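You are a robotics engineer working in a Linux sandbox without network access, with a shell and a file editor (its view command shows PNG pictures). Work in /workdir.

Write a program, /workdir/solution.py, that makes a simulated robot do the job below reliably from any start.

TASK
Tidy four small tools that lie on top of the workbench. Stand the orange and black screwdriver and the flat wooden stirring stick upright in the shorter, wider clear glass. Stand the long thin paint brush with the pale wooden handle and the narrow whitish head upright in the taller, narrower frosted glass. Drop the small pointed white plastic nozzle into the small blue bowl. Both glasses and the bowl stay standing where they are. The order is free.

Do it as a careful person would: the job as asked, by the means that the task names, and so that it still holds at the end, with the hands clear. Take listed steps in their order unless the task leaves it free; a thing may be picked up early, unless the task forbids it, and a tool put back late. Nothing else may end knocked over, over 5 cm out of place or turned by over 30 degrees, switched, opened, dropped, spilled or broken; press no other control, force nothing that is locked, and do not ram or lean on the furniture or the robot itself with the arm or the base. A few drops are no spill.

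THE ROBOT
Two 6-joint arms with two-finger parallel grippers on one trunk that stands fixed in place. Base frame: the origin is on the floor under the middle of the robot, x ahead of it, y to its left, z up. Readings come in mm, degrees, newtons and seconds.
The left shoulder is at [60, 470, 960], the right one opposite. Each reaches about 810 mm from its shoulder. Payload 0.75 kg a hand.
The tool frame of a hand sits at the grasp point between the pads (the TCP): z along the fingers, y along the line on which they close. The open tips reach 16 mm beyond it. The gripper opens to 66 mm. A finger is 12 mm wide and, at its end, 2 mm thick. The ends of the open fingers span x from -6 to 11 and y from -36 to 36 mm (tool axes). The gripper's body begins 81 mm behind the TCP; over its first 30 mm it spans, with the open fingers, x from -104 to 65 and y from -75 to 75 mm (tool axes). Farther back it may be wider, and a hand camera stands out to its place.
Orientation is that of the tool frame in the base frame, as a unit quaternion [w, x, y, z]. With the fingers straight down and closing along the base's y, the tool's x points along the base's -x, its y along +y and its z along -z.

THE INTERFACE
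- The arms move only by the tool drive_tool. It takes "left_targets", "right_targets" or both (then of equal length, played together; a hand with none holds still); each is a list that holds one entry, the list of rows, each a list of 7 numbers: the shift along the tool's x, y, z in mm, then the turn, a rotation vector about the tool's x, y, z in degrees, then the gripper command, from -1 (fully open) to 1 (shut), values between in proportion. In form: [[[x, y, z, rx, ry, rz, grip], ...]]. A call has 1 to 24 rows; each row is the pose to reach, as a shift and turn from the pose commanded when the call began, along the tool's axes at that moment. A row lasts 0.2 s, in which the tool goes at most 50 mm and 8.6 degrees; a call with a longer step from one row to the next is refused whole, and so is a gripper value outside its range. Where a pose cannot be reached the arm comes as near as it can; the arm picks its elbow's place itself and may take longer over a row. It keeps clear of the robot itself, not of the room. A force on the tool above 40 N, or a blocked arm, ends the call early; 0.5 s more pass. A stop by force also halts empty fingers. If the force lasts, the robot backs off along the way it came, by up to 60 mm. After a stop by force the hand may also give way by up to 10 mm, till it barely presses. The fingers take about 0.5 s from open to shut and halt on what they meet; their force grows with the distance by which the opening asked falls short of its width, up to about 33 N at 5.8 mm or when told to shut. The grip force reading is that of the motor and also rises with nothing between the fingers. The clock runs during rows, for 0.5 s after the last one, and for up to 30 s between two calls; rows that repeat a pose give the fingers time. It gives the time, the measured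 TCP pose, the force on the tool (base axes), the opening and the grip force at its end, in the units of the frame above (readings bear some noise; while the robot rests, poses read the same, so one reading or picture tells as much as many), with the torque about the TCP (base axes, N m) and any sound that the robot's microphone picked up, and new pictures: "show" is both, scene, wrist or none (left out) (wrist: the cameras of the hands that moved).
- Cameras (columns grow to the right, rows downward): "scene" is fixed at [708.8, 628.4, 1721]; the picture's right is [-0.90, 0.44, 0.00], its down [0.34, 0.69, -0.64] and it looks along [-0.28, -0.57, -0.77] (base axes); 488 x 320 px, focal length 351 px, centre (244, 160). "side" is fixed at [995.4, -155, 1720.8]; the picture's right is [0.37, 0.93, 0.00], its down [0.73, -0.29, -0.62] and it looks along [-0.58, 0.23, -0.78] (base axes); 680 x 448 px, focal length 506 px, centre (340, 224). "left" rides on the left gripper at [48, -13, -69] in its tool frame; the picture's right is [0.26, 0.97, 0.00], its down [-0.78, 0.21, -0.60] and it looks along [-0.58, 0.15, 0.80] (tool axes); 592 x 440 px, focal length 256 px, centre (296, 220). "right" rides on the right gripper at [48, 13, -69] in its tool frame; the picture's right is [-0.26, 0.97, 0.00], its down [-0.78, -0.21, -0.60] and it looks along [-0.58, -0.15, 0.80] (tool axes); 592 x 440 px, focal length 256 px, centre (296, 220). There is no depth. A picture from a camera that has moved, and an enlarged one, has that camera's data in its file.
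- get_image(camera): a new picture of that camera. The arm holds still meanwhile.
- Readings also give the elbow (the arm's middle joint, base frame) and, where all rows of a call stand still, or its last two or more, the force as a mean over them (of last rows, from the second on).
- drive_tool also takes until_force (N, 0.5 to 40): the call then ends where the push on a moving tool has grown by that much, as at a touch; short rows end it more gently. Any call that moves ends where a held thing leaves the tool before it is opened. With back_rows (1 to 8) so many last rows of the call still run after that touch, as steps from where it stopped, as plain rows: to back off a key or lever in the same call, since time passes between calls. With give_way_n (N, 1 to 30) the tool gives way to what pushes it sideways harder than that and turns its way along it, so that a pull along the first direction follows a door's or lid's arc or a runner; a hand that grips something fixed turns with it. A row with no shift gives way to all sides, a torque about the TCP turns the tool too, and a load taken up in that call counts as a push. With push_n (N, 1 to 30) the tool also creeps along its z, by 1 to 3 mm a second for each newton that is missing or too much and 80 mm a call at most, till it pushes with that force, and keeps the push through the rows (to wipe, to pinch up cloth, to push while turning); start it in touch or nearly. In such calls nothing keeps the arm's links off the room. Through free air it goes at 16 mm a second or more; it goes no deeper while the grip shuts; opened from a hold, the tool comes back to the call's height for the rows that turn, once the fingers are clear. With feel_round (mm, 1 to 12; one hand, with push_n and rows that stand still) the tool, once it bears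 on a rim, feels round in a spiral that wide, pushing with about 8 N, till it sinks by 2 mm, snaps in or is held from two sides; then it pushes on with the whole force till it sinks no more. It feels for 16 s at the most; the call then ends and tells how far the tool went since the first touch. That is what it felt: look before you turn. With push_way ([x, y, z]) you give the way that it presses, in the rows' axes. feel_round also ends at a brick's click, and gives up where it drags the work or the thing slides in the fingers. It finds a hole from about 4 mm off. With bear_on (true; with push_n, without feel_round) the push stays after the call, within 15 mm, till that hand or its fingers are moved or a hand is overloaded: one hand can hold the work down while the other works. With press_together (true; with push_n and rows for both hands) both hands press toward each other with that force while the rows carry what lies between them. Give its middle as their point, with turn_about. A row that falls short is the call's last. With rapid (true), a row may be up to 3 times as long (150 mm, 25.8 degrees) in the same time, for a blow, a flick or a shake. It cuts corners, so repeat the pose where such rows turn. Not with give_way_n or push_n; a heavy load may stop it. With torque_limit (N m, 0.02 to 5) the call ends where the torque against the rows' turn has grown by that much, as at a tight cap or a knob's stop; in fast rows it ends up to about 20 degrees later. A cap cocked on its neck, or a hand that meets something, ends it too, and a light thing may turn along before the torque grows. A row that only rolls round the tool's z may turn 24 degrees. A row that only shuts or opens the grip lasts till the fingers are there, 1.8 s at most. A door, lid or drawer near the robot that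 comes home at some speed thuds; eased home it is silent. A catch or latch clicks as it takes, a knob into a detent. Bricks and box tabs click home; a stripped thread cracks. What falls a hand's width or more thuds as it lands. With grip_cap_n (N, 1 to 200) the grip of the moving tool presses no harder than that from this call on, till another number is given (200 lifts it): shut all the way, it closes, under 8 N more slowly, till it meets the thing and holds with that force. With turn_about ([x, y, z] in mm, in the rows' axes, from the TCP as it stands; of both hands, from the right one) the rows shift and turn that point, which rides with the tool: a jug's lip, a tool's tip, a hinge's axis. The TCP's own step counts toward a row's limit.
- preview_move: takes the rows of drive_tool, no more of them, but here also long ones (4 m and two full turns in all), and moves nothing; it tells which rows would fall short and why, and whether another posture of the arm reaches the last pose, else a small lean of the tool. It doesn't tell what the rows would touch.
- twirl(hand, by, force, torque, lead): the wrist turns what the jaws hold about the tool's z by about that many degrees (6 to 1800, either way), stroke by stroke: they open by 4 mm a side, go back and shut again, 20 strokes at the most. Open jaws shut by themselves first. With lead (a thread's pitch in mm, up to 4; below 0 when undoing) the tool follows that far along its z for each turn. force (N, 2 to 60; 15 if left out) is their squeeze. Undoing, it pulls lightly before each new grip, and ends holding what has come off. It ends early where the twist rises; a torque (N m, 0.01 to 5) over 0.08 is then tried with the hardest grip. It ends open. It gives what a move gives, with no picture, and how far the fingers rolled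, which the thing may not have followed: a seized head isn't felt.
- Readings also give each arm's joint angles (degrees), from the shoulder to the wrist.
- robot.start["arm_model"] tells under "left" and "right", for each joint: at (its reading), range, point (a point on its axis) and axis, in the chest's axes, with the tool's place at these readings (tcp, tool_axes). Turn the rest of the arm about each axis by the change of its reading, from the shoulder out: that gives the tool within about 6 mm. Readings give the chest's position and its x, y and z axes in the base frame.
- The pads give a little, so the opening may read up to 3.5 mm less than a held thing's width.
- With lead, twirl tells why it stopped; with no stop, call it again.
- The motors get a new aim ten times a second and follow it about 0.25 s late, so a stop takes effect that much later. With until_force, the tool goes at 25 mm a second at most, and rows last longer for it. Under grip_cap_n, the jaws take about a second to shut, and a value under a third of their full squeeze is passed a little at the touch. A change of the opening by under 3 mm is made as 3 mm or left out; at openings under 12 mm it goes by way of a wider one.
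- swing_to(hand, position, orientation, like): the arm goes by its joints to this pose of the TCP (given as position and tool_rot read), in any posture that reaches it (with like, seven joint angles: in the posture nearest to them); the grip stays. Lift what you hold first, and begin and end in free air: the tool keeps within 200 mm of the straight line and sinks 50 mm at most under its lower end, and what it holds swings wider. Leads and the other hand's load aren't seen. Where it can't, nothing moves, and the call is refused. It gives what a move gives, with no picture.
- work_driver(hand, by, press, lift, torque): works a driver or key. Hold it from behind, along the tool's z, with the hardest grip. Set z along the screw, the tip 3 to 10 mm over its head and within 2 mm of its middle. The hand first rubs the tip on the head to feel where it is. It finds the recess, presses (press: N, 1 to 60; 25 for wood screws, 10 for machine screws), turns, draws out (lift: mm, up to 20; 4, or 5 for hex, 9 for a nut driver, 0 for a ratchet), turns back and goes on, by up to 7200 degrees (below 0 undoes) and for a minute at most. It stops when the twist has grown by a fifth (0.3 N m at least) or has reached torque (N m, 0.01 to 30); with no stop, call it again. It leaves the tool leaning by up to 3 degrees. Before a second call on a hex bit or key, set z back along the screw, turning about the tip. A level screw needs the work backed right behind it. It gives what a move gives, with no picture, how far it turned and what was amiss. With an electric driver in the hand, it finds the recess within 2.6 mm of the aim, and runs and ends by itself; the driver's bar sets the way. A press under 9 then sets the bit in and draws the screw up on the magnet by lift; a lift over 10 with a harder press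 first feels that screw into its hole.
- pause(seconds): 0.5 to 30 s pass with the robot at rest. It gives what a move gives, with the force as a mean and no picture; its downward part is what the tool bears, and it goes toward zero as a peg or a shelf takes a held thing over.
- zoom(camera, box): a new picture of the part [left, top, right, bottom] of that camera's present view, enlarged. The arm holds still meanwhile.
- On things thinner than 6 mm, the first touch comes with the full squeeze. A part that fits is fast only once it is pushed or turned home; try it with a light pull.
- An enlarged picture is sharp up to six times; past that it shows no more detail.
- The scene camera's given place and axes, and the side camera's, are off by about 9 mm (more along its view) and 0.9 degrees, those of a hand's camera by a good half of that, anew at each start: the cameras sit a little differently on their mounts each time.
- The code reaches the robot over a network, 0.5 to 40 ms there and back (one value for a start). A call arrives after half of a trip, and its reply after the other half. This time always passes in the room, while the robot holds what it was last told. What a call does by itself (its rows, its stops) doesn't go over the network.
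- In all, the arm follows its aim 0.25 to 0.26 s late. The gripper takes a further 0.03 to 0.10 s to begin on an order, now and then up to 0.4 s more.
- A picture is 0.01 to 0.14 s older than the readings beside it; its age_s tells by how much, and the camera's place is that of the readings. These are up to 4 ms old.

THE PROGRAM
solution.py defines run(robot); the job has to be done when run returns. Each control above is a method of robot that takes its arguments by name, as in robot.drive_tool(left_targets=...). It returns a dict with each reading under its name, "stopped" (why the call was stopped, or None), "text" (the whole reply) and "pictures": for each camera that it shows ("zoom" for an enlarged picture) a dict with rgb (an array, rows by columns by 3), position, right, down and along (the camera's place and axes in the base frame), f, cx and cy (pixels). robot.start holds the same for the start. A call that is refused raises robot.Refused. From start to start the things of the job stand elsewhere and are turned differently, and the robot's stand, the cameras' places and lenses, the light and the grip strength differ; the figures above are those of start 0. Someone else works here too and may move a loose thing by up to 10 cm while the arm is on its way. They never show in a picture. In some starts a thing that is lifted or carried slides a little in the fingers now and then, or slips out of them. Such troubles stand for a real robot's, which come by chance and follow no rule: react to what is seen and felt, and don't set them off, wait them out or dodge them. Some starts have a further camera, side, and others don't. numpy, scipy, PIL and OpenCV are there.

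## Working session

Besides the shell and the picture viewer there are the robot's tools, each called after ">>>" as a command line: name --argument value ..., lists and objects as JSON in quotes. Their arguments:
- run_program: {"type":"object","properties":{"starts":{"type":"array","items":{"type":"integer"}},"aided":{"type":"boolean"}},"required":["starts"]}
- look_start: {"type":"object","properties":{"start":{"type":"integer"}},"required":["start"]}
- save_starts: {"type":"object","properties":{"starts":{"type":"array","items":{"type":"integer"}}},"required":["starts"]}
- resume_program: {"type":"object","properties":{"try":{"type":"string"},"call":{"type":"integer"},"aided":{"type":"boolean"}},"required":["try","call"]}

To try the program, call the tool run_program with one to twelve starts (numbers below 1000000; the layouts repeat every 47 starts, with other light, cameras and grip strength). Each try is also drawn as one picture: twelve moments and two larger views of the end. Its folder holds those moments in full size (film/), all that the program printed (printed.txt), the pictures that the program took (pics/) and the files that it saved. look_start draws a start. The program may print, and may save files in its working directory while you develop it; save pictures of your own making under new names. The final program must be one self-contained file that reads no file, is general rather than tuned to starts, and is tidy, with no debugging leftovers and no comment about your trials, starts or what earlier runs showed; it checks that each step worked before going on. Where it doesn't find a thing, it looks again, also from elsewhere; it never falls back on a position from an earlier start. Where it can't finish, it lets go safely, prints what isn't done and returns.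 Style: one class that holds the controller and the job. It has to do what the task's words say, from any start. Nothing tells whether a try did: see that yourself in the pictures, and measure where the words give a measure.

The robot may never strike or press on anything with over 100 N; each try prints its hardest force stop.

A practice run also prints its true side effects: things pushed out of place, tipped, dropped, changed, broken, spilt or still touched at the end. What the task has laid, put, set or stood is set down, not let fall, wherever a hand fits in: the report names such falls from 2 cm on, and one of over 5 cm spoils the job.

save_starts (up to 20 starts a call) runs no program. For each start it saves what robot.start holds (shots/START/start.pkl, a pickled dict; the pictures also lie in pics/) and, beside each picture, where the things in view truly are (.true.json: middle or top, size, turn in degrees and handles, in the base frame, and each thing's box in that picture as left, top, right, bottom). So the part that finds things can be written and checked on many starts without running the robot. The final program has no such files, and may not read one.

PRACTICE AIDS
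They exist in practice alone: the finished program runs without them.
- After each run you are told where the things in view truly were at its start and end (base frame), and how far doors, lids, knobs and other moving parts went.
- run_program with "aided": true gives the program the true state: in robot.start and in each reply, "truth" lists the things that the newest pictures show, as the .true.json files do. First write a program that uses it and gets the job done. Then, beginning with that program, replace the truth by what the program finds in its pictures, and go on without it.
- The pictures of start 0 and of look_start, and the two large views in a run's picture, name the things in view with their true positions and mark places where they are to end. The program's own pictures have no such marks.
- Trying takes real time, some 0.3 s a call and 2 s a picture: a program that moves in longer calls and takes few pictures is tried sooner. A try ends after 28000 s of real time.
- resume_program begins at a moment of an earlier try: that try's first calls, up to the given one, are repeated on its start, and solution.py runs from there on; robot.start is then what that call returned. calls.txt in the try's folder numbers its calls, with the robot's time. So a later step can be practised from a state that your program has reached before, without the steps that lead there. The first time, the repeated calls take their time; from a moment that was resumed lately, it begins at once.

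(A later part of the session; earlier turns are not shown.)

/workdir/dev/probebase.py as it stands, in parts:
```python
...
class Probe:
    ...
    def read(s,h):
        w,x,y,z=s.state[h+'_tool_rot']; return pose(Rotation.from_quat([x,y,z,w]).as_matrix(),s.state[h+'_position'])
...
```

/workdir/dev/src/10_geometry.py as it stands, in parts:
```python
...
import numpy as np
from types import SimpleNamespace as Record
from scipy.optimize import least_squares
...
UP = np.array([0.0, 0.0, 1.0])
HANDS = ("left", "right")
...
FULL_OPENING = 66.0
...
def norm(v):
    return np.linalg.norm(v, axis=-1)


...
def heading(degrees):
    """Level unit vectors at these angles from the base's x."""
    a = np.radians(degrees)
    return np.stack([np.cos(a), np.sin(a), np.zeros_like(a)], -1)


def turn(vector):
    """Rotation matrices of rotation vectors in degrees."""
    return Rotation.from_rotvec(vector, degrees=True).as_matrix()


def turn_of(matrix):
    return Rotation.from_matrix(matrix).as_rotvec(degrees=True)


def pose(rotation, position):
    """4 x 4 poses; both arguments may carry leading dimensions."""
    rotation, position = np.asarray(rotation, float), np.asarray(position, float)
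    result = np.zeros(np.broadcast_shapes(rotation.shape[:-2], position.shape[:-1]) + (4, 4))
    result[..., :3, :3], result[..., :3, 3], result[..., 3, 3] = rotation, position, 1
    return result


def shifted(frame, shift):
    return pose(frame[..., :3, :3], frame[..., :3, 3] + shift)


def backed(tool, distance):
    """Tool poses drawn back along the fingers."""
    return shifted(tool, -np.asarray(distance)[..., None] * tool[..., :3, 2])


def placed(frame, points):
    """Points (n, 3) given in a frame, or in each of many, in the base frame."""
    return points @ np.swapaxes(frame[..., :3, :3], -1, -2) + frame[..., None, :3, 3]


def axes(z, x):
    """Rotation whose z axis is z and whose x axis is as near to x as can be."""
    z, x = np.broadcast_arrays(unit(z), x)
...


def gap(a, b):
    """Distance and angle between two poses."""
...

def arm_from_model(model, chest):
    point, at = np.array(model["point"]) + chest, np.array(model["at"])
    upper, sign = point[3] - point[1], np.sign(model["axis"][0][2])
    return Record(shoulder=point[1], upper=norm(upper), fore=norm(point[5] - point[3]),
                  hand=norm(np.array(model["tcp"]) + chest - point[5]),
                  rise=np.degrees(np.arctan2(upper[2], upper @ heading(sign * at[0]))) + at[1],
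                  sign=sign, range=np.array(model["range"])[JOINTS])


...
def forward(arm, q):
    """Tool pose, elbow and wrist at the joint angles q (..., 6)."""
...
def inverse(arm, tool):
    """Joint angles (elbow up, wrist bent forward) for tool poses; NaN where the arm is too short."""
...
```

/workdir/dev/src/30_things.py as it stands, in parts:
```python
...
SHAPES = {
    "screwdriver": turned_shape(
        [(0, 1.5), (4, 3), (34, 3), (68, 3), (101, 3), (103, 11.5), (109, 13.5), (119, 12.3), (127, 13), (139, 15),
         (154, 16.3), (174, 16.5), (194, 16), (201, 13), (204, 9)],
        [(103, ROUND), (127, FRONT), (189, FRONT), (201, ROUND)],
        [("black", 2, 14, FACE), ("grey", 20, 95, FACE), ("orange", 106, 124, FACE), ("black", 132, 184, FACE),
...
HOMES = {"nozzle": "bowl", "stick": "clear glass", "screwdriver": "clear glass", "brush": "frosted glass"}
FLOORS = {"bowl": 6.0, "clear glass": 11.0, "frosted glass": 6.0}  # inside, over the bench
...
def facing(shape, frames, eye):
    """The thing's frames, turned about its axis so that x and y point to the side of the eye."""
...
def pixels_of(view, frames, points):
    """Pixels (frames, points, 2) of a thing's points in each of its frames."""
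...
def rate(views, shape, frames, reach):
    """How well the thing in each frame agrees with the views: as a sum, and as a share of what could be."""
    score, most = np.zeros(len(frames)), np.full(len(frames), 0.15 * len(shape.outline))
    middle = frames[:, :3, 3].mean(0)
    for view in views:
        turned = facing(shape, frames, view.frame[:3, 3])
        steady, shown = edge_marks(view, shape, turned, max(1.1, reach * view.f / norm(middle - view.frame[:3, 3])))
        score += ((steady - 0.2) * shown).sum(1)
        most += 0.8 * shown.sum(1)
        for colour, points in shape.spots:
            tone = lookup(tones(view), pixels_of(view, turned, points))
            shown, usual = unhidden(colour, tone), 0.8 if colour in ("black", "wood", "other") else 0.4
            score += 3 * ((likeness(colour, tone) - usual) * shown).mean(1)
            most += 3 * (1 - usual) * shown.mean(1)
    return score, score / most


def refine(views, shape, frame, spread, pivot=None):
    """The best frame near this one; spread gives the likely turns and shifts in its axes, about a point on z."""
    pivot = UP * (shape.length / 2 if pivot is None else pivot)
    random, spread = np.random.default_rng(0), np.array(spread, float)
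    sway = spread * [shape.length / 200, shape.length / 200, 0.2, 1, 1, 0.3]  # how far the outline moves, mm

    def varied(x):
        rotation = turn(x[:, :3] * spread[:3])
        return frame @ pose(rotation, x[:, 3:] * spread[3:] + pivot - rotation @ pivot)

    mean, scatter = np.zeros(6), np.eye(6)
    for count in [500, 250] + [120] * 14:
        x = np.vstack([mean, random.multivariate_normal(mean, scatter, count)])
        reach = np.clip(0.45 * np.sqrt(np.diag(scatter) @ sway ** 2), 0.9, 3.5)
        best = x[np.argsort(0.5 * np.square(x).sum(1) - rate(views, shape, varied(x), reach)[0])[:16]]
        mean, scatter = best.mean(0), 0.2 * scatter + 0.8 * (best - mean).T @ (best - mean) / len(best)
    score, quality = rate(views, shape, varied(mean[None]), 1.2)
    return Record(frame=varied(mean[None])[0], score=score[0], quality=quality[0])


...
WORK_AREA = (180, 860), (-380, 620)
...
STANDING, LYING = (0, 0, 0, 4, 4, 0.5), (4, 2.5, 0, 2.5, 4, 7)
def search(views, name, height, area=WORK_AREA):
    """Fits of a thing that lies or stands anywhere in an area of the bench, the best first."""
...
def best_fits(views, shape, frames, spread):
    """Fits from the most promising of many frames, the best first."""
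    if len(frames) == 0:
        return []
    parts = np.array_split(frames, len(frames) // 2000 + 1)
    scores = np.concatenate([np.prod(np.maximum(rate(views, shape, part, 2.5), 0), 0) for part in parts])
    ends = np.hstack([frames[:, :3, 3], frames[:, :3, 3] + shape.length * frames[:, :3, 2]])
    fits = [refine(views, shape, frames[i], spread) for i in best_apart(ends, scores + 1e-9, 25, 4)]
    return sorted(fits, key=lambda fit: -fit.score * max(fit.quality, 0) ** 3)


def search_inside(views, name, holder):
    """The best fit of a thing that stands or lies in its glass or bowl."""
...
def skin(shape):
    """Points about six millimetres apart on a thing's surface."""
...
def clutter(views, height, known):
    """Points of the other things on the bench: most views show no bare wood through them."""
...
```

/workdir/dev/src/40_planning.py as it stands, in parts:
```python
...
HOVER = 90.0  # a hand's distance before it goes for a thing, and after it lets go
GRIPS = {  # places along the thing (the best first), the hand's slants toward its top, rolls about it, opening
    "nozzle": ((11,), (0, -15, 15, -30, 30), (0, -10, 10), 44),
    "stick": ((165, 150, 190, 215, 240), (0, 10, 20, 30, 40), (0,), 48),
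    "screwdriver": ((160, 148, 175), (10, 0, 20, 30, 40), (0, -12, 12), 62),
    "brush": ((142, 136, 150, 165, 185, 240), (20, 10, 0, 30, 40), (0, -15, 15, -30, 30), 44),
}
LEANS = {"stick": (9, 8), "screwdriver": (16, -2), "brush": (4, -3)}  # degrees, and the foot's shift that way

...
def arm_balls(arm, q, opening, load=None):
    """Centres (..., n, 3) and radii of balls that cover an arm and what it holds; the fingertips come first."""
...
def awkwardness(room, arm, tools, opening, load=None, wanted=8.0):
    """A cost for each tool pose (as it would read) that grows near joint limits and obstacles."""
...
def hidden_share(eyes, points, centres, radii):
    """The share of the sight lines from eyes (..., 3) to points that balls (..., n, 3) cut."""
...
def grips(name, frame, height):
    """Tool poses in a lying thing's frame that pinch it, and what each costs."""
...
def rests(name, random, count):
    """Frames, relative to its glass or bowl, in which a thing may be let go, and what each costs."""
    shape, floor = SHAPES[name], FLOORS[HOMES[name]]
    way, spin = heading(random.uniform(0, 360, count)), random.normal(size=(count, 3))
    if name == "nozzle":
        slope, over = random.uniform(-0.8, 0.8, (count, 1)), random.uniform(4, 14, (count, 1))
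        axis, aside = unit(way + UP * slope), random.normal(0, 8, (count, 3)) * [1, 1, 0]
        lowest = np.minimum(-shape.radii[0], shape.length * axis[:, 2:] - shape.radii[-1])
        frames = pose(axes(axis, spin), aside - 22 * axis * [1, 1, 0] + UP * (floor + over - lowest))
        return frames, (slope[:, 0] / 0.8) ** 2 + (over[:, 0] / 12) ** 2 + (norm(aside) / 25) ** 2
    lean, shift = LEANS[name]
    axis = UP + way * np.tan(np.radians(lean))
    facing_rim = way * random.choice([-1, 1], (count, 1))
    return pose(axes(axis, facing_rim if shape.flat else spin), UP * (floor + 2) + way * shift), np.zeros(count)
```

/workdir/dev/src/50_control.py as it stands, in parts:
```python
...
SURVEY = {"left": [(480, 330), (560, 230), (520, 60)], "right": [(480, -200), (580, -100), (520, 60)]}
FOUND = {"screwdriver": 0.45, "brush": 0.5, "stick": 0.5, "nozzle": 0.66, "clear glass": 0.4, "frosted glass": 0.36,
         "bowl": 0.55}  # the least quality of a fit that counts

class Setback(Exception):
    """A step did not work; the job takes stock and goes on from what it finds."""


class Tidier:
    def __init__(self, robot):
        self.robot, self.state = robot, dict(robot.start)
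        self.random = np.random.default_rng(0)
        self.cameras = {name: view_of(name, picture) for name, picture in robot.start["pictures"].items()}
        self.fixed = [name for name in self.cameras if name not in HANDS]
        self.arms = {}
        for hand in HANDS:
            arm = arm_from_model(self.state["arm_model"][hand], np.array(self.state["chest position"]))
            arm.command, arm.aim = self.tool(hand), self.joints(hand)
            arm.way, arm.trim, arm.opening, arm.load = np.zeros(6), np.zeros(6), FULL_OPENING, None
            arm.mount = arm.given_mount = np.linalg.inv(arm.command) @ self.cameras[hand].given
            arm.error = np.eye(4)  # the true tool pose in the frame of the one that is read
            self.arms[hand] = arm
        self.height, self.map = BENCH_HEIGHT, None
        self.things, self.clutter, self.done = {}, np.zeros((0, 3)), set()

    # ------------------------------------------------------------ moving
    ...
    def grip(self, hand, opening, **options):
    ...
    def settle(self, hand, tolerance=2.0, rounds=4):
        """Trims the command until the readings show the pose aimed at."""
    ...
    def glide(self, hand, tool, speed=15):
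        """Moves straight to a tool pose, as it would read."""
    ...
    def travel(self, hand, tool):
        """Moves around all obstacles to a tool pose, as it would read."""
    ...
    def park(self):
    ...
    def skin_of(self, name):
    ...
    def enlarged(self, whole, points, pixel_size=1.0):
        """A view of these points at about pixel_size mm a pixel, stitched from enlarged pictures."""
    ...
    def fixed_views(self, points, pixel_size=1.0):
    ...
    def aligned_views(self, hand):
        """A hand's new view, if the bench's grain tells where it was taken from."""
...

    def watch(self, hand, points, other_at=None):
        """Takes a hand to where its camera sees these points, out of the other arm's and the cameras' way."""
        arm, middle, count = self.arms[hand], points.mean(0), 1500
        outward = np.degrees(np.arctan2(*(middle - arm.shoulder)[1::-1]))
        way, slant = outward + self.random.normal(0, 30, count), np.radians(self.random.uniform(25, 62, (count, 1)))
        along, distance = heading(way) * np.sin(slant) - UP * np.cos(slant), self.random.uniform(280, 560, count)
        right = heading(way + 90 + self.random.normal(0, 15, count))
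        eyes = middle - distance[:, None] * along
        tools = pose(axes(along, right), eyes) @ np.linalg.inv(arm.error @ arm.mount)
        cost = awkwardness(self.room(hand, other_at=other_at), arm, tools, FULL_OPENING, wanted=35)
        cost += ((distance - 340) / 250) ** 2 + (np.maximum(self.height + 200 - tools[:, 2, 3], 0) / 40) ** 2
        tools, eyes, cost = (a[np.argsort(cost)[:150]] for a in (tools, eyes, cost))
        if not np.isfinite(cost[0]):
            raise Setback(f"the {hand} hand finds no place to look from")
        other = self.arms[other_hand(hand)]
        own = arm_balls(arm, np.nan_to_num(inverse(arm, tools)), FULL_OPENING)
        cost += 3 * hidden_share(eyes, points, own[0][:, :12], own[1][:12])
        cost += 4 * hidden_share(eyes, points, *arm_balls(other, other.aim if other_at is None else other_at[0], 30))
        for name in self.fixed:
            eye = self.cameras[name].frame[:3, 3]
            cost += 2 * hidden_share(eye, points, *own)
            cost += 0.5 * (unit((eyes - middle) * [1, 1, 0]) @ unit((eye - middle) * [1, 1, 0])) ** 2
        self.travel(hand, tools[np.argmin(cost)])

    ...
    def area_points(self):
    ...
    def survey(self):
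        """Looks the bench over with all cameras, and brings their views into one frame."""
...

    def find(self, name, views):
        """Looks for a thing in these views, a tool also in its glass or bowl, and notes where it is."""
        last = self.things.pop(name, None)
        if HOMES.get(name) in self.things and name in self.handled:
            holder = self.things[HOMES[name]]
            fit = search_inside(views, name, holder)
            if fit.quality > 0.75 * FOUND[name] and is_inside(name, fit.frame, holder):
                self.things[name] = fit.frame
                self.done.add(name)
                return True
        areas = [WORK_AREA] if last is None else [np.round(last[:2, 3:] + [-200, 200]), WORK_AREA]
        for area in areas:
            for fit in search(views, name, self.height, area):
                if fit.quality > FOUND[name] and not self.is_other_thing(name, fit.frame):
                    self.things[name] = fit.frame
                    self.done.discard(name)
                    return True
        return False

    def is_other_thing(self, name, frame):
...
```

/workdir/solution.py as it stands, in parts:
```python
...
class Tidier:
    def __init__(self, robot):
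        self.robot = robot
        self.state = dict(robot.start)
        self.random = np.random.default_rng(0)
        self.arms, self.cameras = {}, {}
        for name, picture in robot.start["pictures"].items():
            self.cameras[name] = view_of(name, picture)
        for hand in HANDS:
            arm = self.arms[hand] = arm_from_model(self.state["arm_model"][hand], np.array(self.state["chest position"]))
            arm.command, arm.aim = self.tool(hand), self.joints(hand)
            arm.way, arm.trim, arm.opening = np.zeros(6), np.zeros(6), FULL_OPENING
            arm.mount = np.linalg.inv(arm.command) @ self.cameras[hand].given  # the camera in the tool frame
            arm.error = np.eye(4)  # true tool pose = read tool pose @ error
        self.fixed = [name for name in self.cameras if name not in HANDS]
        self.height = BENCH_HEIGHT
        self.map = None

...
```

```bash
cd /workdir/dev; python - <<'EOF'
s=open('src/50_control.py').read()
s=s[:s.index('    def find(self')]
s=s.replace('''        self.things, self.clutter, self.done = {}, np.zeros((0, 3)), set()
''','''        self.things, self.clutter = {}, np.zeros((0, 3))  # where each thing was last seen; points of all else
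        self.found, self.handled, self.done = set(), set(), set()
''')
s=s.replace('''            arm.way, arm.trim, arm.opening, arm.load = np.zeros(6), np.zeros(6), FULL_OPENING, None
''','''            arm.way, arm.trim, arm.opening = np.zeros(6), np.zeros(6), FULL_OPENING
            arm.load = arm.way_out = None
''')
s=s.replace('''class Setback(''','''STOCK = ("bowl", "frosted glass", "clear glass", "brush", "screwdriver", "stick", "nozzle")  # in the order sought
RIVALS = {"clear glass": "frosted glass", "frosted glass": "clear glass"}


class Setback(''').replace("counts\n\n\nSTOCK","counts\nSTOCK")
s+='''    def is_other_thing(self, name, fit, views):
        """Whether a fit lies on a thing already found, or is better explained by the other glass."""
        if name in RIVALS and refine(views, SHAPES[RIVALS[name]], fit.frame, STANDING).score > fit.score:
            return True
        middle = fit.frame[:3, 3] + fit.frame[:3, 2] * SHAPES[name].length / 2
        return any(norm(self.skin_of(other) - middle).min() < 10 for other in self.found & set(HOMES))

    def find(self, name, views):
        """Looks for a thing in these views, a handled tool also in its glass or bowl, and notes where it is."""
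        self.found.discard(name)
        self.done.discard(name)
        if name in self.handled and HOMES[name] in self.found:
            home = self.things[HOMES[name]]
            fit = search_inside(views, name, home)
            if fit.quality > 0.75 * FOUND[name] and is_inside(name, fit.frame, home):
                self.things[name] = fit.frame
                self.found.add(name)
                self.done.add(name)
                return True
        near = [np.round(self.things[name][:2, 3:] + [-170, 170])] if name in self.things else []
        for area in near + [WORK_AREA]:
            for fit in search(views, name, self.height, area):
                if fit.quality > FOUND[name] and not self.is_other_thing(name, fit, views):
                    self.things[name] = fit.frame
                    self.found.add(name)
                    return True
        return False

    def take_stock(self, views=None):
        """Finds every thing anew; for what is missed, the hands look again from elsewhere."""
        if views is None:
            self.park()
            views = self.fixed_views(self.area_points())
            for hand in HANDS:
                self.watch(hand, ring(np.array([*SURVEY[hand][1], self.height + 40]), 100), least_distance=380)
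                views += self.aligned_views(hand)
        self.found = set()
        missing = [name for name in STOCK if not self.find(name, views)]
        likely = [HOMES[name] if name in self.handled else name for name in missing] + missing
        spots = [self.things[name][:2, 3] for name in likely if name in self.things] + SURVEY["left"] + SURVEY["right"]
        for spot in spots[:8]:
            if not missing:
                break
            print("looking again for", ", ".join(missing))
            for hand in HANDS:
                with suppress(Setback):
                    self.watch(hand, ring(np.array([*spot, self.height + 30]), 40))
                    views = views + self.aligned_views(hand)
            missing = [name for name in missing if not self.find(name, views)]
        self.park()

    def has_moved(self, name, views):
        """Fits a thing near where it was; True if that place shows and the thing is no longer just there."""
        shape, frame = SHAPES[name], self.things[name]
        spread = STANDING if name in FLOORS else (1.5, 0.2, 0, 0.3, 3, 10) if shape.flat else (3, 1.5, 0, 1.5, 3, 5)
        fit = refine(views, shape, frame, spread)
        if fit.quality < 0.8 * FOUND[name]:
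            return fit.seen > 0.7
        self.things[name] = fit.frame
        return max(gap(frame, fit.frame)) > 10

    def refit_load(self, hand, views):
        """Measures how a thing lies in the hand; True if it has slid there."""
        load, tool = self.arms[hand].load, self.tool(hand)
        shape, frame = SHAPES[load.name], tool @ load.frame
        pivot = np.linalg.inv(load.frame)[2, 3]
        fit = refine(views, shape, frame, (3, 4, 2 * shape.flat, 4, 4, 6), pivot)
        if fit.quality < FOUND[load.name]:
            wide = [refine(views, shape, frame, (3, swing, 2 * shape.flat, 5, 4, 20), pivot, 4000) for swing in (8, 35)]
            fit = max([fit, *wide], key=lambda fit: fit.score)
        if fit.quality < 0.7 * FOUND[load.name]:
            if fit.seen > 0.7:
                raise Setback(f"the {load.name} is not seen in the {hand} hand")
            return False
        load.frame = np.linalg.inv(tool) @ fit.frame
        distance, angle = gap(frame, fit.frame)
        return distance > 30 or angle > 10

    # ------------------------------------------------------------ planning

    def placing(self, hand, load, rooms, count):
        """The best rest in its home for what a hand holds, and its cost."""
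        arm, name = self.arms[hand], load.name
        home, opening = self.things[HOMES[name]], GRIPS[name][3]
        frames, cost = rests(name, self.random, count)
        tools = home @ frames @ np.linalg.inv(load.frame)
        above = shifted(tools, entry_rise(name))
        cost += awkwardness(rooms[0], arm, tools, opening)
        for room, poses, carried in ((rooms[1], above, load), (rooms[1], (tools + above) / 2, load),
                                     (rooms[1], tools, load), (rooms[0], leaving(name, tools), None)):
            left = np.isfinite(cost)
            cost[left] += 0.5 * awkwardness(room, arm, poses[left], opening, carried, wanted=12)
        left = np.argsort(cost)[:40]
        frames, cost, q = frames[left], cost[left], np.nan_to_num(inverse(arm, above[left]))
        lower_end = home[:3, 3] + np.outer([0.5, 1, 1.4], UP * SHAPES[HOMES[name]].length)
        for camera in self.fixed:
            cost += 0.7 * hidden_share(self.cameras[camera].frame[:3, 3], lower_end, *arm_balls(arm, q, opening))
        tops = placed(home @ frames, UP[None] * SHAPES[name].length)[:, 0, :2]
        for other in set(self.things) - self.done - {name, HOMES[name], "bowl", "nozzle"}:
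            cost += (50 / (cKDTree(self.skin_of(other)[:, :2]).query(tops)[0] + 30)) ** 2
        return cost.min(), frames[np.argmin(cost)]

    def rooms(self, hand, name):
        """What a hand must keep clear of, and what the thing in it must."""
        return self.room(hand, [name]), self.room(hand, [name, HOMES[name]])

    def plan(self, name):
        """The hand and grip with which a tool is best picked up and put away, or None."""
        shape, opening, best = SHAPES[name], GRIPS[name][3], Record(cost=np.inf)
        reversed_ends = pose(np.diag([1.0, -1, -1]), UP * shape.length)
        for hand, frame in product(HANDS, [self.things[name]] + shape.flat * [self.things[name] @ reversed_ends]):
            arm, rooms = self.arms[hand], self.rooms(hand, name)
            choices, costs = grips(name, frame, self.height)
            tools = frame @ choices @ np.linalg.inv(arm.error)
            for distance, width in ((0, opening), (35, FULL_OPENING), (HOVER, FULL_OPENING)):
                costs += awkwardness(rooms[0], arm, backed(tools, distance), width) * (1 if distance == 0 else 0.4)
            for i in np.argsort(costs)[:25]:
                if costs[i] >= best.cost:
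                    break
                load = Record(name=name, frame=np.linalg.inv(tools[i]) @ frame)
                lifting = awkwardness(rooms[0], arm, backed(tools[i], [45, HOVER]), opening, load).mean()
                cost = costs[i] + 0.3 * lifting + self.placing(hand, load, rooms, 600)[0]
                if cost < best.cost:
                    best = Record(cost=cost, name=name, hand=hand, frame=frame, grip=choices[i])
        return best if np.isfinite(best.cost) else None

    def is_pinned(self, name):
        """Whether another tool lies across this one."""
        own = self.skin_of(name)
        for other in self.found & set(HOMES) - self.done - {name}:
            points = self.skin_of(other)
            distance, index = cKDTree(own[:, :2]).query(points[:, :2])
            if np.any(distance < 5) and np.mean(points[distance < 5, 2] - own[index[distance < 5], 2]) > 0:
                return True
        return False

    def next_plan(self):
        """A plan for the first tool, in the order of HOMES, that lies free and can be put away with ease."""
        plans = []
        for name in HOMES:
            if name not in self.done and {name, HOMES[name]} <= self.found:
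                plan = self.plan(name)
                if plan:
                    plan.cost += 20 * self.is_pinned(name)
                    if plan.cost < 12:
                        return plan
                    plans.append(plan)
        return min(plans, key=lambda plan: plan.cost, default=None)

    # ------------------------------------------------------------ the job

    def holds(self, hand):
        load = self.arms[hand].load
        return load is not None and self.width(hand) > 0.5 * load.width

    def pick(self, plan):
        """Steers a hand onto a tool by its camera, pinches the tool and lifts it."""
        name, hand, arm = plan.name, plan.hand, self.arms[plan.hand]
        self.things[name] = plan.frame

        def goal(distance):
            return backed(self.things[name] @ plan.grip, distance) @ np.linalg.inv(arm.error)

        self.travel(hand, goal(HOVER))
        arm.way_out = goal(HOVER)
        spot = goal(0)[:3, 3]
        near = [other for other in self.found - self.done if norm(self.skin_of(other) - spot).min() < 200]
        for distance, watched in ((HOVER, near), (35, [name])):
            self.glide(hand, goal(distance))
            for _ in range(3):
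                self.settle(hand)
                views = self.aligned_views(hand)
                views += self.fixed_views(np.concatenate([self.skin_of(other) for other in watched]), 1.2)
                for other in watched:
                    if self.has_moved(other, views):
                        raise Setback(f"the {other} has been moved")
                if distance == HOVER or max(np.array(gap(self.tool(hand), goal(distance))) / [4, 1.5]) < 1:
                    break
                self.glide(hand, goal(distance))
        self.grip(hand, GRIPS[name][3])
        self.glide(hand, goal(-PRESS.get(name, 0)), 10)
        self.settle(hand, rounds=2)
        if gap(self.tool(hand), goal(0))[0] > 9:
            raise Setback(f"the {hand} hand does not get down to the {name}")
        self.grip(hand, 0, grip_cap_n=SQUEEZE.get(name, 200))
        shape = SHAPES[name]
        width = 2 * np.interp(plan.grip[2, 3], shape.heights, shape.radii)
        if not width - 8 < self.width(hand) < width + 8:
            raise Setback(f"the {hand} hand missed the {name}")
        self.handled.add(name)
        arm.load = Record(name=name, frame=arm.error @ np.linalg.inv(plan.grip), width=self.width(hand))
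        self.glide(hand, goal(HOVER))
        arm.way_out = None
        self.refit_load(hand, self.fixed_views(self.load_points(hand)))

    def load_points(self, hand):
        load = self.arms[hand].load
        return placed(self.tool(hand) @ load.frame, skin(SHAPES[load.name]))

    def observe(self, hand, with_load):
        """Measures the home of what a hand holds, and that thing; True if one of them has changed its place."""
        name = self.arms[hand].load.name
        if not self.holds(hand):
            raise Setback(f"the {name} has slipped out of the {hand} hand")
        points = np.concatenate([self.skin_of(HOMES[name])] + with_load * [self.load_points(hand)])
        watching = self.aligned_views(other_hand(hand))
        views = self.fixed_views(points) + [view for whole in watching for view in self.enlarged(whole, points, 0.8)]
        if self.has_moved(HOMES[name], views):
            print(f"the {HOMES[name]} has been moved")
            views = watching + self.fixed_views(self.area_points())
            if not self.find(HOMES[name], views):
                raise Setback(f"the {HOMES[name]} is not to be seen")
            for other in self.done & {tool for tool in HOMES if HOMES[tool] == HOMES[name]}:
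                self.find(other, views)
            return True
        return with_load and self.refit_load(hand, views)

    def lower(self, hand, rest):
        """Lowers a held thing to its rest, steering by the cameras; False if the plan no longer fits."""
        arm, name = self.arms[hand], self.arms[hand].load.name

        def goal(share):
            return shifted(self.things[HOMES[name]] @ rest, share * entry_rise(name)) @ np.linalg.inv(arm.load.frame)

        for share, tolerance in ((1, 4.0), (0.55, 4.0), (0.12, 3.0)):
            for _ in range(4):
                self.glide(hand, goal(share))
                self.settle(hand)
                arm.way_out = shifted(forward(arm, arm.aim)[0], (1 - share) * entry_rise(name))
                if self.observe(hand, True):
                    return False
                miss = (self.tool(hand) @ arm.load.frame - goal(share) @ arm.load.frame)[:2, 3]
                if norm(miss) < tolerance:
                    break
        self.glide(hand, goal(0), 8)
        self.settle(hand, rounds=2)
        return True

    def put(self, hand):
        """Carries a held tool over its glass or bowl, sets it in and lets go."""
        arm, name = self.arms[hand], self.arms[hand].load.name
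        for _ in range(5):
            cost, rest = self.placing(hand, arm.load, self.rooms(hand, name), 3000)
            if not np.isfinite(cost):
                break
            home = self.things[HOMES[name]]
            tool = home @ rest @ np.linalg.inv(arm.load.frame)
            above = shifted(tool, entry_rise(name))
            postures = inverse(arm, np.array([above, tool, leaving(name, tool)]))
            sights = home[:3, 3] + np.outer([0.2, 0.7, 1.2, 1.7], UP * SHAPES[HOMES[name]].length)
            with suppress(Setback):
                self.watch(other_hand(hand), sights, postures)
            if self.observe(hand, False):
                continue
            self.travel(hand, above)
            if self.lower(hand, rest):
                self.things[name] = self.tool(hand) @ arm.load.frame
                return self.let_go(hand, leaving(name, forward(arm, arm.aim)[0]))
            self.back_out(hand)
        raise Setback(f"the {hand} hand finds no way to put the {name} away")

    def let_go(self, hand, way_out):
        arm = self.arms[hand]
        name, arm.load, arm.way_out = arm.load.name, None, way_out
        self.grip(hand, GRIPS[name][3], grip_cap_n=200)
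        self.back_out(hand)

    def back_out(self, hand):
        arm = self.arms[hand]
        way_out, arm.way_out = arm.way_out, None
        if way_out is not None:
            self.glide(hand, way_out)

    def lay_back(self, hand):
        """Lays a held tool down where it was picked up."""
        arm = self.arms[hand]
        tool = shifted(self.things[arm.load.name], 3 * UP) @ np.linalg.inv(arm.load.frame)
        self.travel(hand, backed(tool, HOVER))
        self.glide(hand, tool, 10)
        self.let_go(hand, backed(tool, HOVER))

    def recover(self):
        """After a setback: leaves both hands empty and in free air."""
        for hand, arm in self.arms.items():
            for _ in range(3):
                try:
                    if self.holds(hand):
                        self.back_out(hand)
                        self.lay_back(hand)
                    elif arm.load:
                        self.let_go(hand, backed(self.tool(hand), 60))
                    else:
                        self.grip(hand, max(arm.opening, 44), grip_cap_n=200)
                        self.back_out(hand)
                    break
                except Setback as setback:
                    print(setback)

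    def run(self):
        views = self.survey()
        self.take_stock(views)
        self.clutter = clutter(views, self.height, np.concatenate([self.skin_of(name) for name in self.things]))
        for _ in range(12):
            try:
                plan = self.next_plan()
                if plan is None:
                    break
                self.pick(plan)
                self.put(plan.hand)
            except Setback as setback:
                print(setback)
                self.recover()
            self.take_stock()
        for name in HOMES:
            print(f"the {name} is in the {HOMES[name]}" if name in self.done else f"not done: the {name}")


def run(robot):
    Tidier(robot).run()
'''
s=s.replace("def watch(self, hand, points, other_at=None):","def watch(self, hand, points, other_at=None, least_distance=280):").replace("self.random.uniform(280, 560, count)","self.random.uniform(least_distance, 580, count)")
open('src/50_control.py','w').write(s)

s=open('src/40_planning.py').read()
s=s.replace('LEANS = {"stick": (9, 8)','PRESS = {"stick": 3.0, "nozzle": 1.0}  # how far beyond the touch of the bench the fingertips are sent\nSQUEEZE = {"nozzle": 14}  # newtons, for what must not be gripped hard\nLEANS = {"stick": (7, 11)')
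s=s.replace('''    return pose(axes(axis, facing_rim if shape.flat else spin), UP * (floor + 2) + way * shift), np.zeros(count)
''','''    aside = random.normal(0, 3, (count, 3)) * [1, 1, 0] * (name == "screwdriver")  # it shares its glass
    frames = pose(axes(axis, facing_rim if shape.flat else spin), UP * (floor + 2) + way * shift + aside)
    return frames, (norm(aside) / 8) ** 2


def entry_rise(name):
    """From a thing's rest to where it is clear above its glass or bowl."""
    return UP * (SHAPES[HOMES[name]].length - FLOORS[HOMES[name]] + 35)


def leaving(name, tools):
    """Where a hand goes when it has let go: up out of the bowl, or back from an upright thing."""
    return shifted(tools, entry_rise(name)) if name == "nozzle" else backed(tools, HOVER)


def is_inside(name, frame, home):
    """Whether a tool lies in the bowl, or stands upright on the floor of its glass."""
    if name == "nozzle":
        middle = frame[:3, 3] + frame[:3, 2] * SHAPES[name].length / 2 - home[:3, 3]
        return norm(middle[:2]) < 45 and middle[2] < 40
    foot = frame[:3, 3] - home[:3, 3]
    return norm(foot[:2]) < 30 and foot[2] < FLOORS[HOMES[name]] + 20 and frame[2, 2] > 0.8
''')
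open('src/40_planning.py','w').write(s)

s=open('src/30_things.py').read()
s=s.replace("def refine(views, shape, frame, spread, pivot=None):","def refine(views, shape, frame, spread, pivot=None, tries=500):").replace("for count in [500, 250]","for count in [tries, tries // 2]")
s=s.replace("    return score, score / most\n","    return score, score / (most + 0.15 * len(shape.outline)), most / len(shape.outline)\n").replace("score, most = np.zeros(len(frames)), np.full(len(frames), 0.15 * len(shape.outline))","score, most = np.zeros((2, len(frames)))")
s=s.replace('as a sum, and as a share of what could be."""','as a sum, as a share of what could be, and\n    about how many whole views of it there are."""')
s=s.replace("score, quality = rate(","score, quality, seen = rate(").replace("quality=quality[0])","quality=quality[0], seen=seen[0])").replace("np.maximum(rate(views, shape, part, 2.5), 0)","np.maximum(rate(views, shape, part, 2.5)[:2], 0)")
open('src/30_things.py','w').write(s)

s=open('src/10_geometry.py').read()
s=s.replace("from types import","from contextlib import suppress\nfrom itertools import product\nfrom types import")
s=s.replace('''def turn(vector)''','''def ring(centre, radius):
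    return centre + radius * heading(np.arange(0.0, 360, 90))


def turn(vector)''').replace('''def arm_from_model''','''def other_hand(hand):
    return HANDS[hand == HANDS[0]]


def arm_from_model''')
open('src/10_geometry.py','w').write(s)
EOF
cat > devtail.py <<'EOF'


# ================================================================ DEV recorder
import pickle, time, traceback, os
TN={'screwdriver':'cross screwdriver','brush':'sash brush','stick':'stirring stick','nozzle':'cartridge nozzle','clear glass':'drinking glass','frosted glass':'frosted glass','bowl':'small bowl'}
np.set_printoptions(precision=1,suppress=True,linewidth=200)
class Dev:
    log=open('dev.log','w'); calls=0; truth={}; me=None; n=0; t=0; depth=0
    NOSIDE=False
def say(*a): print(f'[{Dev.calls} t{Dev.t:.0f} c{time.process_time():.0f}]',*a,file=Dev.log,flush=True)
_print=print
def print(*a,**k):
    if 'file' not in k: say('>>>',*a)
    _print(*a,**k)
class Spy:
    def __init__(s,r):
        s.r=r; s.start=dict(r.start); s.Refused=r.Refused; s.note(r.start)
        if Dev.NOSIDE: s.start['pictures']={k:v for k,v in s.start['pictures'].items() if k!='side'}
    def note(s,o):
        for t in o.get('truth') or []: Dev.truth[t['name']]=t
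        Dev.t=o.get('t',Dev.t)
    def __getattr__(s,n):
        def f(**k):
            Dev.calls+=1; o=getattr(s.r,n)(**k); s.note(o); return o
        return f
def tr(name):
    t=Dev.truth.get(TN[name]); return f"true {t['centre']} tilt {t['tilt']} z {t['foot_top_z']}" if t else ''
def mid(name,F): return (F[:3,3]+F[:3,2]*SHAPES[name].length/2)
def shot(tag,views,items):
    ims=[]
    for v in views[:6]:
        P=[pixels_of(v,facing(SHAPES[k],F[None],v.frame[:3,3]),SHAPES[k].outline.reshape(-1,3))[0] for k,F in items]
        px=np.concatenate(P); lo,hi=px.min(0),px.max(0); c=(lo+hi)/2; s=360/(max(hi-lo)*1.3+20)
        M=np.array([[s,0,180-s*c[0]],[0,s,180-s*c[1]]],float); im=cv2.warpAffine(v.rgb,M,(360,360),flags=cv2.INTER_AREA)
        for p in px@M[:,:2].T+M[:,2]:
            if 0<=p.min() and p.max()<359: im[int(p[1]+.5),int(p[0]+.5)]=(255,0,255)
        ims.append(im)
    Dev.n+=1
    if ims: cv2.imwrite(f'v{Dev.n:03d}_{tag}.jpg',np.hstack(ims)[...,::-1],[1,92])
    return Dev.n
def keep(tag,obj):
    def clean(o):
        if isinstance(o,list): return [clean(x) for x in o]
        if isinstance(o,Record) and hasattr(o,'rgb'): return Record(**{**vars(o),'cache':{}})
        return o
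    pickle.dump({k:clean(v) for k,v in obj.items()},open(f'k{Dev.n:03d}_{tag}.pkl','wb'))
_refine=refine; FITS=[]
def refine(*a,**k):
    f=_refine(*a,**k); FITS.append(f); return f
def fits(): return ' '.join(f'q{f.quality:.2f}/s{f.seen:.1f}' for f in FITS[-6:])
def wrap(name):
    def deco(after):
        old=getattr(Tidier,name)
        def new(self,*a,**k): return after(self,lambda: old(self,*a,**k),*a,**k)
        setattr(Tidier,name,new)
    return deco
@wrap('find')
def _(s,go,name,views):
    FITS.clear(); r=go(); n=''
    if r and name not in s.done and (name in FLOORS or name in s.handled) and False: pass
    if not r or name in s.done: n=shot('find_'+name[:5],views,[(name,s.things[name])] if name in s.things else [(name,FITS[0].frame)] if FITS else [])
    if not r: keep('find',dict(views=views,name=name,things=s.things,height=s.height))
    say('find',name,r,'done' if name in s.done else '',n,fits(),mid(name,s.things[name]) if r else '','tilt %.0f'%np.degrees(np.arccos(s.things[name][2,2])) if r else '',tr(name)); return r
@wrap('has_moved')
def _(s,go,name,views):
    FITS.clear(); F=s.things[name]; r=go(); n=shot('moved_'+name[:5],views,[(name,FITS[-1].frame)]) if r or name in HOMES else ''
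    if r: keep('moved',dict(views=views,name=name,frame=F))
    say('  has_moved',name,r,n,fits(),mid(name,FITS[-1].frame)-mid(name,F),len(views)); return r
@wrap('refit_load')
def _(s,go,hand,views):
    FITS.clear(); L=s.arms[hand].load; F=L.frame; T=s.tool(hand)
    try: r=None; r=go(); return r
    finally:
        n=shot('load',views,[(L.name,T@L.frame)]); keep('load',dict(views=views,name=L.name,frame=T@F,pivot=np.linalg.inv(F)[2,3]))
        d=np.linalg.inv(F)@L.frame; W=T@L.frame
        say('  load',r,n,fits(),'foot moved',d[:3,3],'turn',turn_of(d[:3,:3]),'foot-home',W[:3,3]-s.things[HOMES[L.name]][:3,3],'mid',mid(L.name,W),tr(L.name),'w%.1f'%s.width(hand))
@wrap('aligned_views')
def _(s,go,hand):
    r=go(); E=s.arms[hand].error; say('  align',hand,bool(r),'err',turn_of(E[:3,:3]),E[:3,3]); return r
@wrap('plan')
def _(s,go,name):
    r=go()
    say('plan',name,(r.hand,round(r.cost,1),'at',r.grip[:3,3],'z',r.grip[:3,2].round(2).tolist(),'x',r.grip[:3,0].round(1).tolist(),s.is_pinned(name)) if r else None); return r
@wrap('settle')
def _(s,go,hand,**k):
    c=Dev.calls; go(); a=s.arms[hand]; T=s.tool(hand); G=forward(a,a.aim)[0]
    say('  settle',hand,Dev.calls-c,T[:3,3]-G[:3,3],'%.1f'%gap(T,G)[1],'F',np.array(s.state[hand+'_force']),'trim',a.trim)
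@wrap('travel')
def _(s,go,hand,tool):
    c=Dev.calls; go()
    if Dev.calls>c: say('  travel',hand,tool[:3,3],'q',s.arms[hand].aim,'free %.0f'%Dev.free)
_route=route
def route(*a):
    r=_route(*a); Dev.free=r[1]; return r
@wrap('grip')
def _(s,go,hand,opening,**k):
    go(); a=s.arms[hand]; say('  grip',hand,opening,'->',s.width(hand),s.state[hand+'_finger_force'],'tcp',(s.tool(hand)@a.error)[:3,3])
@wrap('pick')
def _(s,go,plan): say('PICK',plan.name); go()
@wrap('put')
def _(s,go,hand): say('PUT'); go()
@wrap('survey')
def _(s,go):
    r=go(); say('survey',len(r),s.height,s.fixed,[(a.mount-a.given_mount)[:3,3] for a in s.arms.values()]); keep('survey',dict(views=r,height=s.height)); return r
def run(robot):
    try: Tidier(Spy(robot)).run()
    except BaseException: say(traceback.format_exc()); raise
    finally: say('END')
EOF
cat > build.sh <<'EOF'
#!/bin/sh
# usage: build.sh [final|noside]
cd /workdir/dev
cat src/*.py > ../solution.py
if [ "$1" != final ]; then cat devtail.py >> ../solution.py; fi
if [ "$1" = noside ]; then sed -i 's/NOSIDE=False/NOSIDE=True/' ../solution.py; fi
python -c "import ast;ast.parse(open('../solution.py').read())"; wc -l ../solution.py
EOF
chmod +x build.sh; ./build.sh
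```

```text
1523 ../solution.py
```

>>> run_program --starts '[4]' --aided true

```text
start 4: the program ran to its end; ended at 358 s after 292 calls; force stops 0; side effects: none; picture: runs/010_start4/film.png
truly, at the start (base frame, mm): sash brush middle [460.0, 310.0, 922.0], turned -178.0 degrees; frosted glass middle [569.0, 239.0, 938.0], turned 1.0 degrees; cross screwdriver middle [474.0, 127.0, 895.0], turned -153.0 degrees; drinking glass middle [636.0, 13.0, 929.0], turned 12.0 degrees; stirring stick middle [475.0, -63.0, 882.0], turned 0.0 degrees; cartridge nozzle middle [562.0, -115.0, 887.0], turned -165.0 degrees; small bowl middle [734.0, -149.0, 902.0], turned 77.0 degrees; cordless driver bit middle [420.0, 362.0, 908.0], turned to -0.5 degrees (shut 0.0, open 360.0)
truly, at the end (base frame, mm): sash brush middle [554.0, 252.0, 1027.0], turned 124.0 degrees; frosted glass middle [569.0, 239.0, 938.0], turned 1.0 degrees; cross screwdriver middle [619.0, 40.0, 980.0], turned -39.0 degrees; drinking glass middle [636.0, 13.0, 929.0], turned 12.0 degrees; stirring stick middle [606.0, -24.0, 1019.0], turned 59.0 degrees; cartridge nozzle middle [562.0, -115.0, 887.0], turned -165.0 degrees; small bowl middle [734.0, -149.0, 902.0], turned 77.0 degrees; cordless driver bit middle [420.0, 362.0, 908.0], turned to -0.5 degrees (shut 0.0, open 360.0); cordless driver trigger middle [497.0, 426.0, 909.0], slid to -0.0 (shut 0.0, open 8.0); battery pack A middle [507.0, 543.0, 911.0], turned -170.0 degrees; cordless driver middle [510.0, 434.0, 909.0], turned -170.0 degrees; battery pack A latch middle [548.0, 553.0, 911.0], turned to 0.0 degrees (shut 0.0, open 60.0); cordless driver direction switch middle [546.0, 348.0, 907.0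], slid to 0.0 (shut 0.0, open 14.0)
truly, parts that move: cordless driver bit turns from 0 (shut) to 360 (open) degrees: -0.5 at the start, -0.5 to -0.5 on the way, -0.5 at the end; cordless driver trigger slides from 0 (shut) to 8 (open) mm: -0 at the start, -0 to -0 on the way, -0 at the end; battery pack A latch turns from 0 (shut) to 60 (open) degrees: 0 at the start, 0 to 0 on the way, 0 at the end; cordless driver direction switch slides from 0 (shut) to 14 (open) mm: 0 at the start, 0 to 0 on the way, 0 at the end; heat gun switch slides from 0 (shut) to 14 (open) mm: 0 at the start, 0 to 0 on the way, 0 at the end
the stick has been moved
the stick has been moved
not done: the nozzle
not done: the stick
the screwdriver is in the clear glass
the brush is in the frosted glass
```

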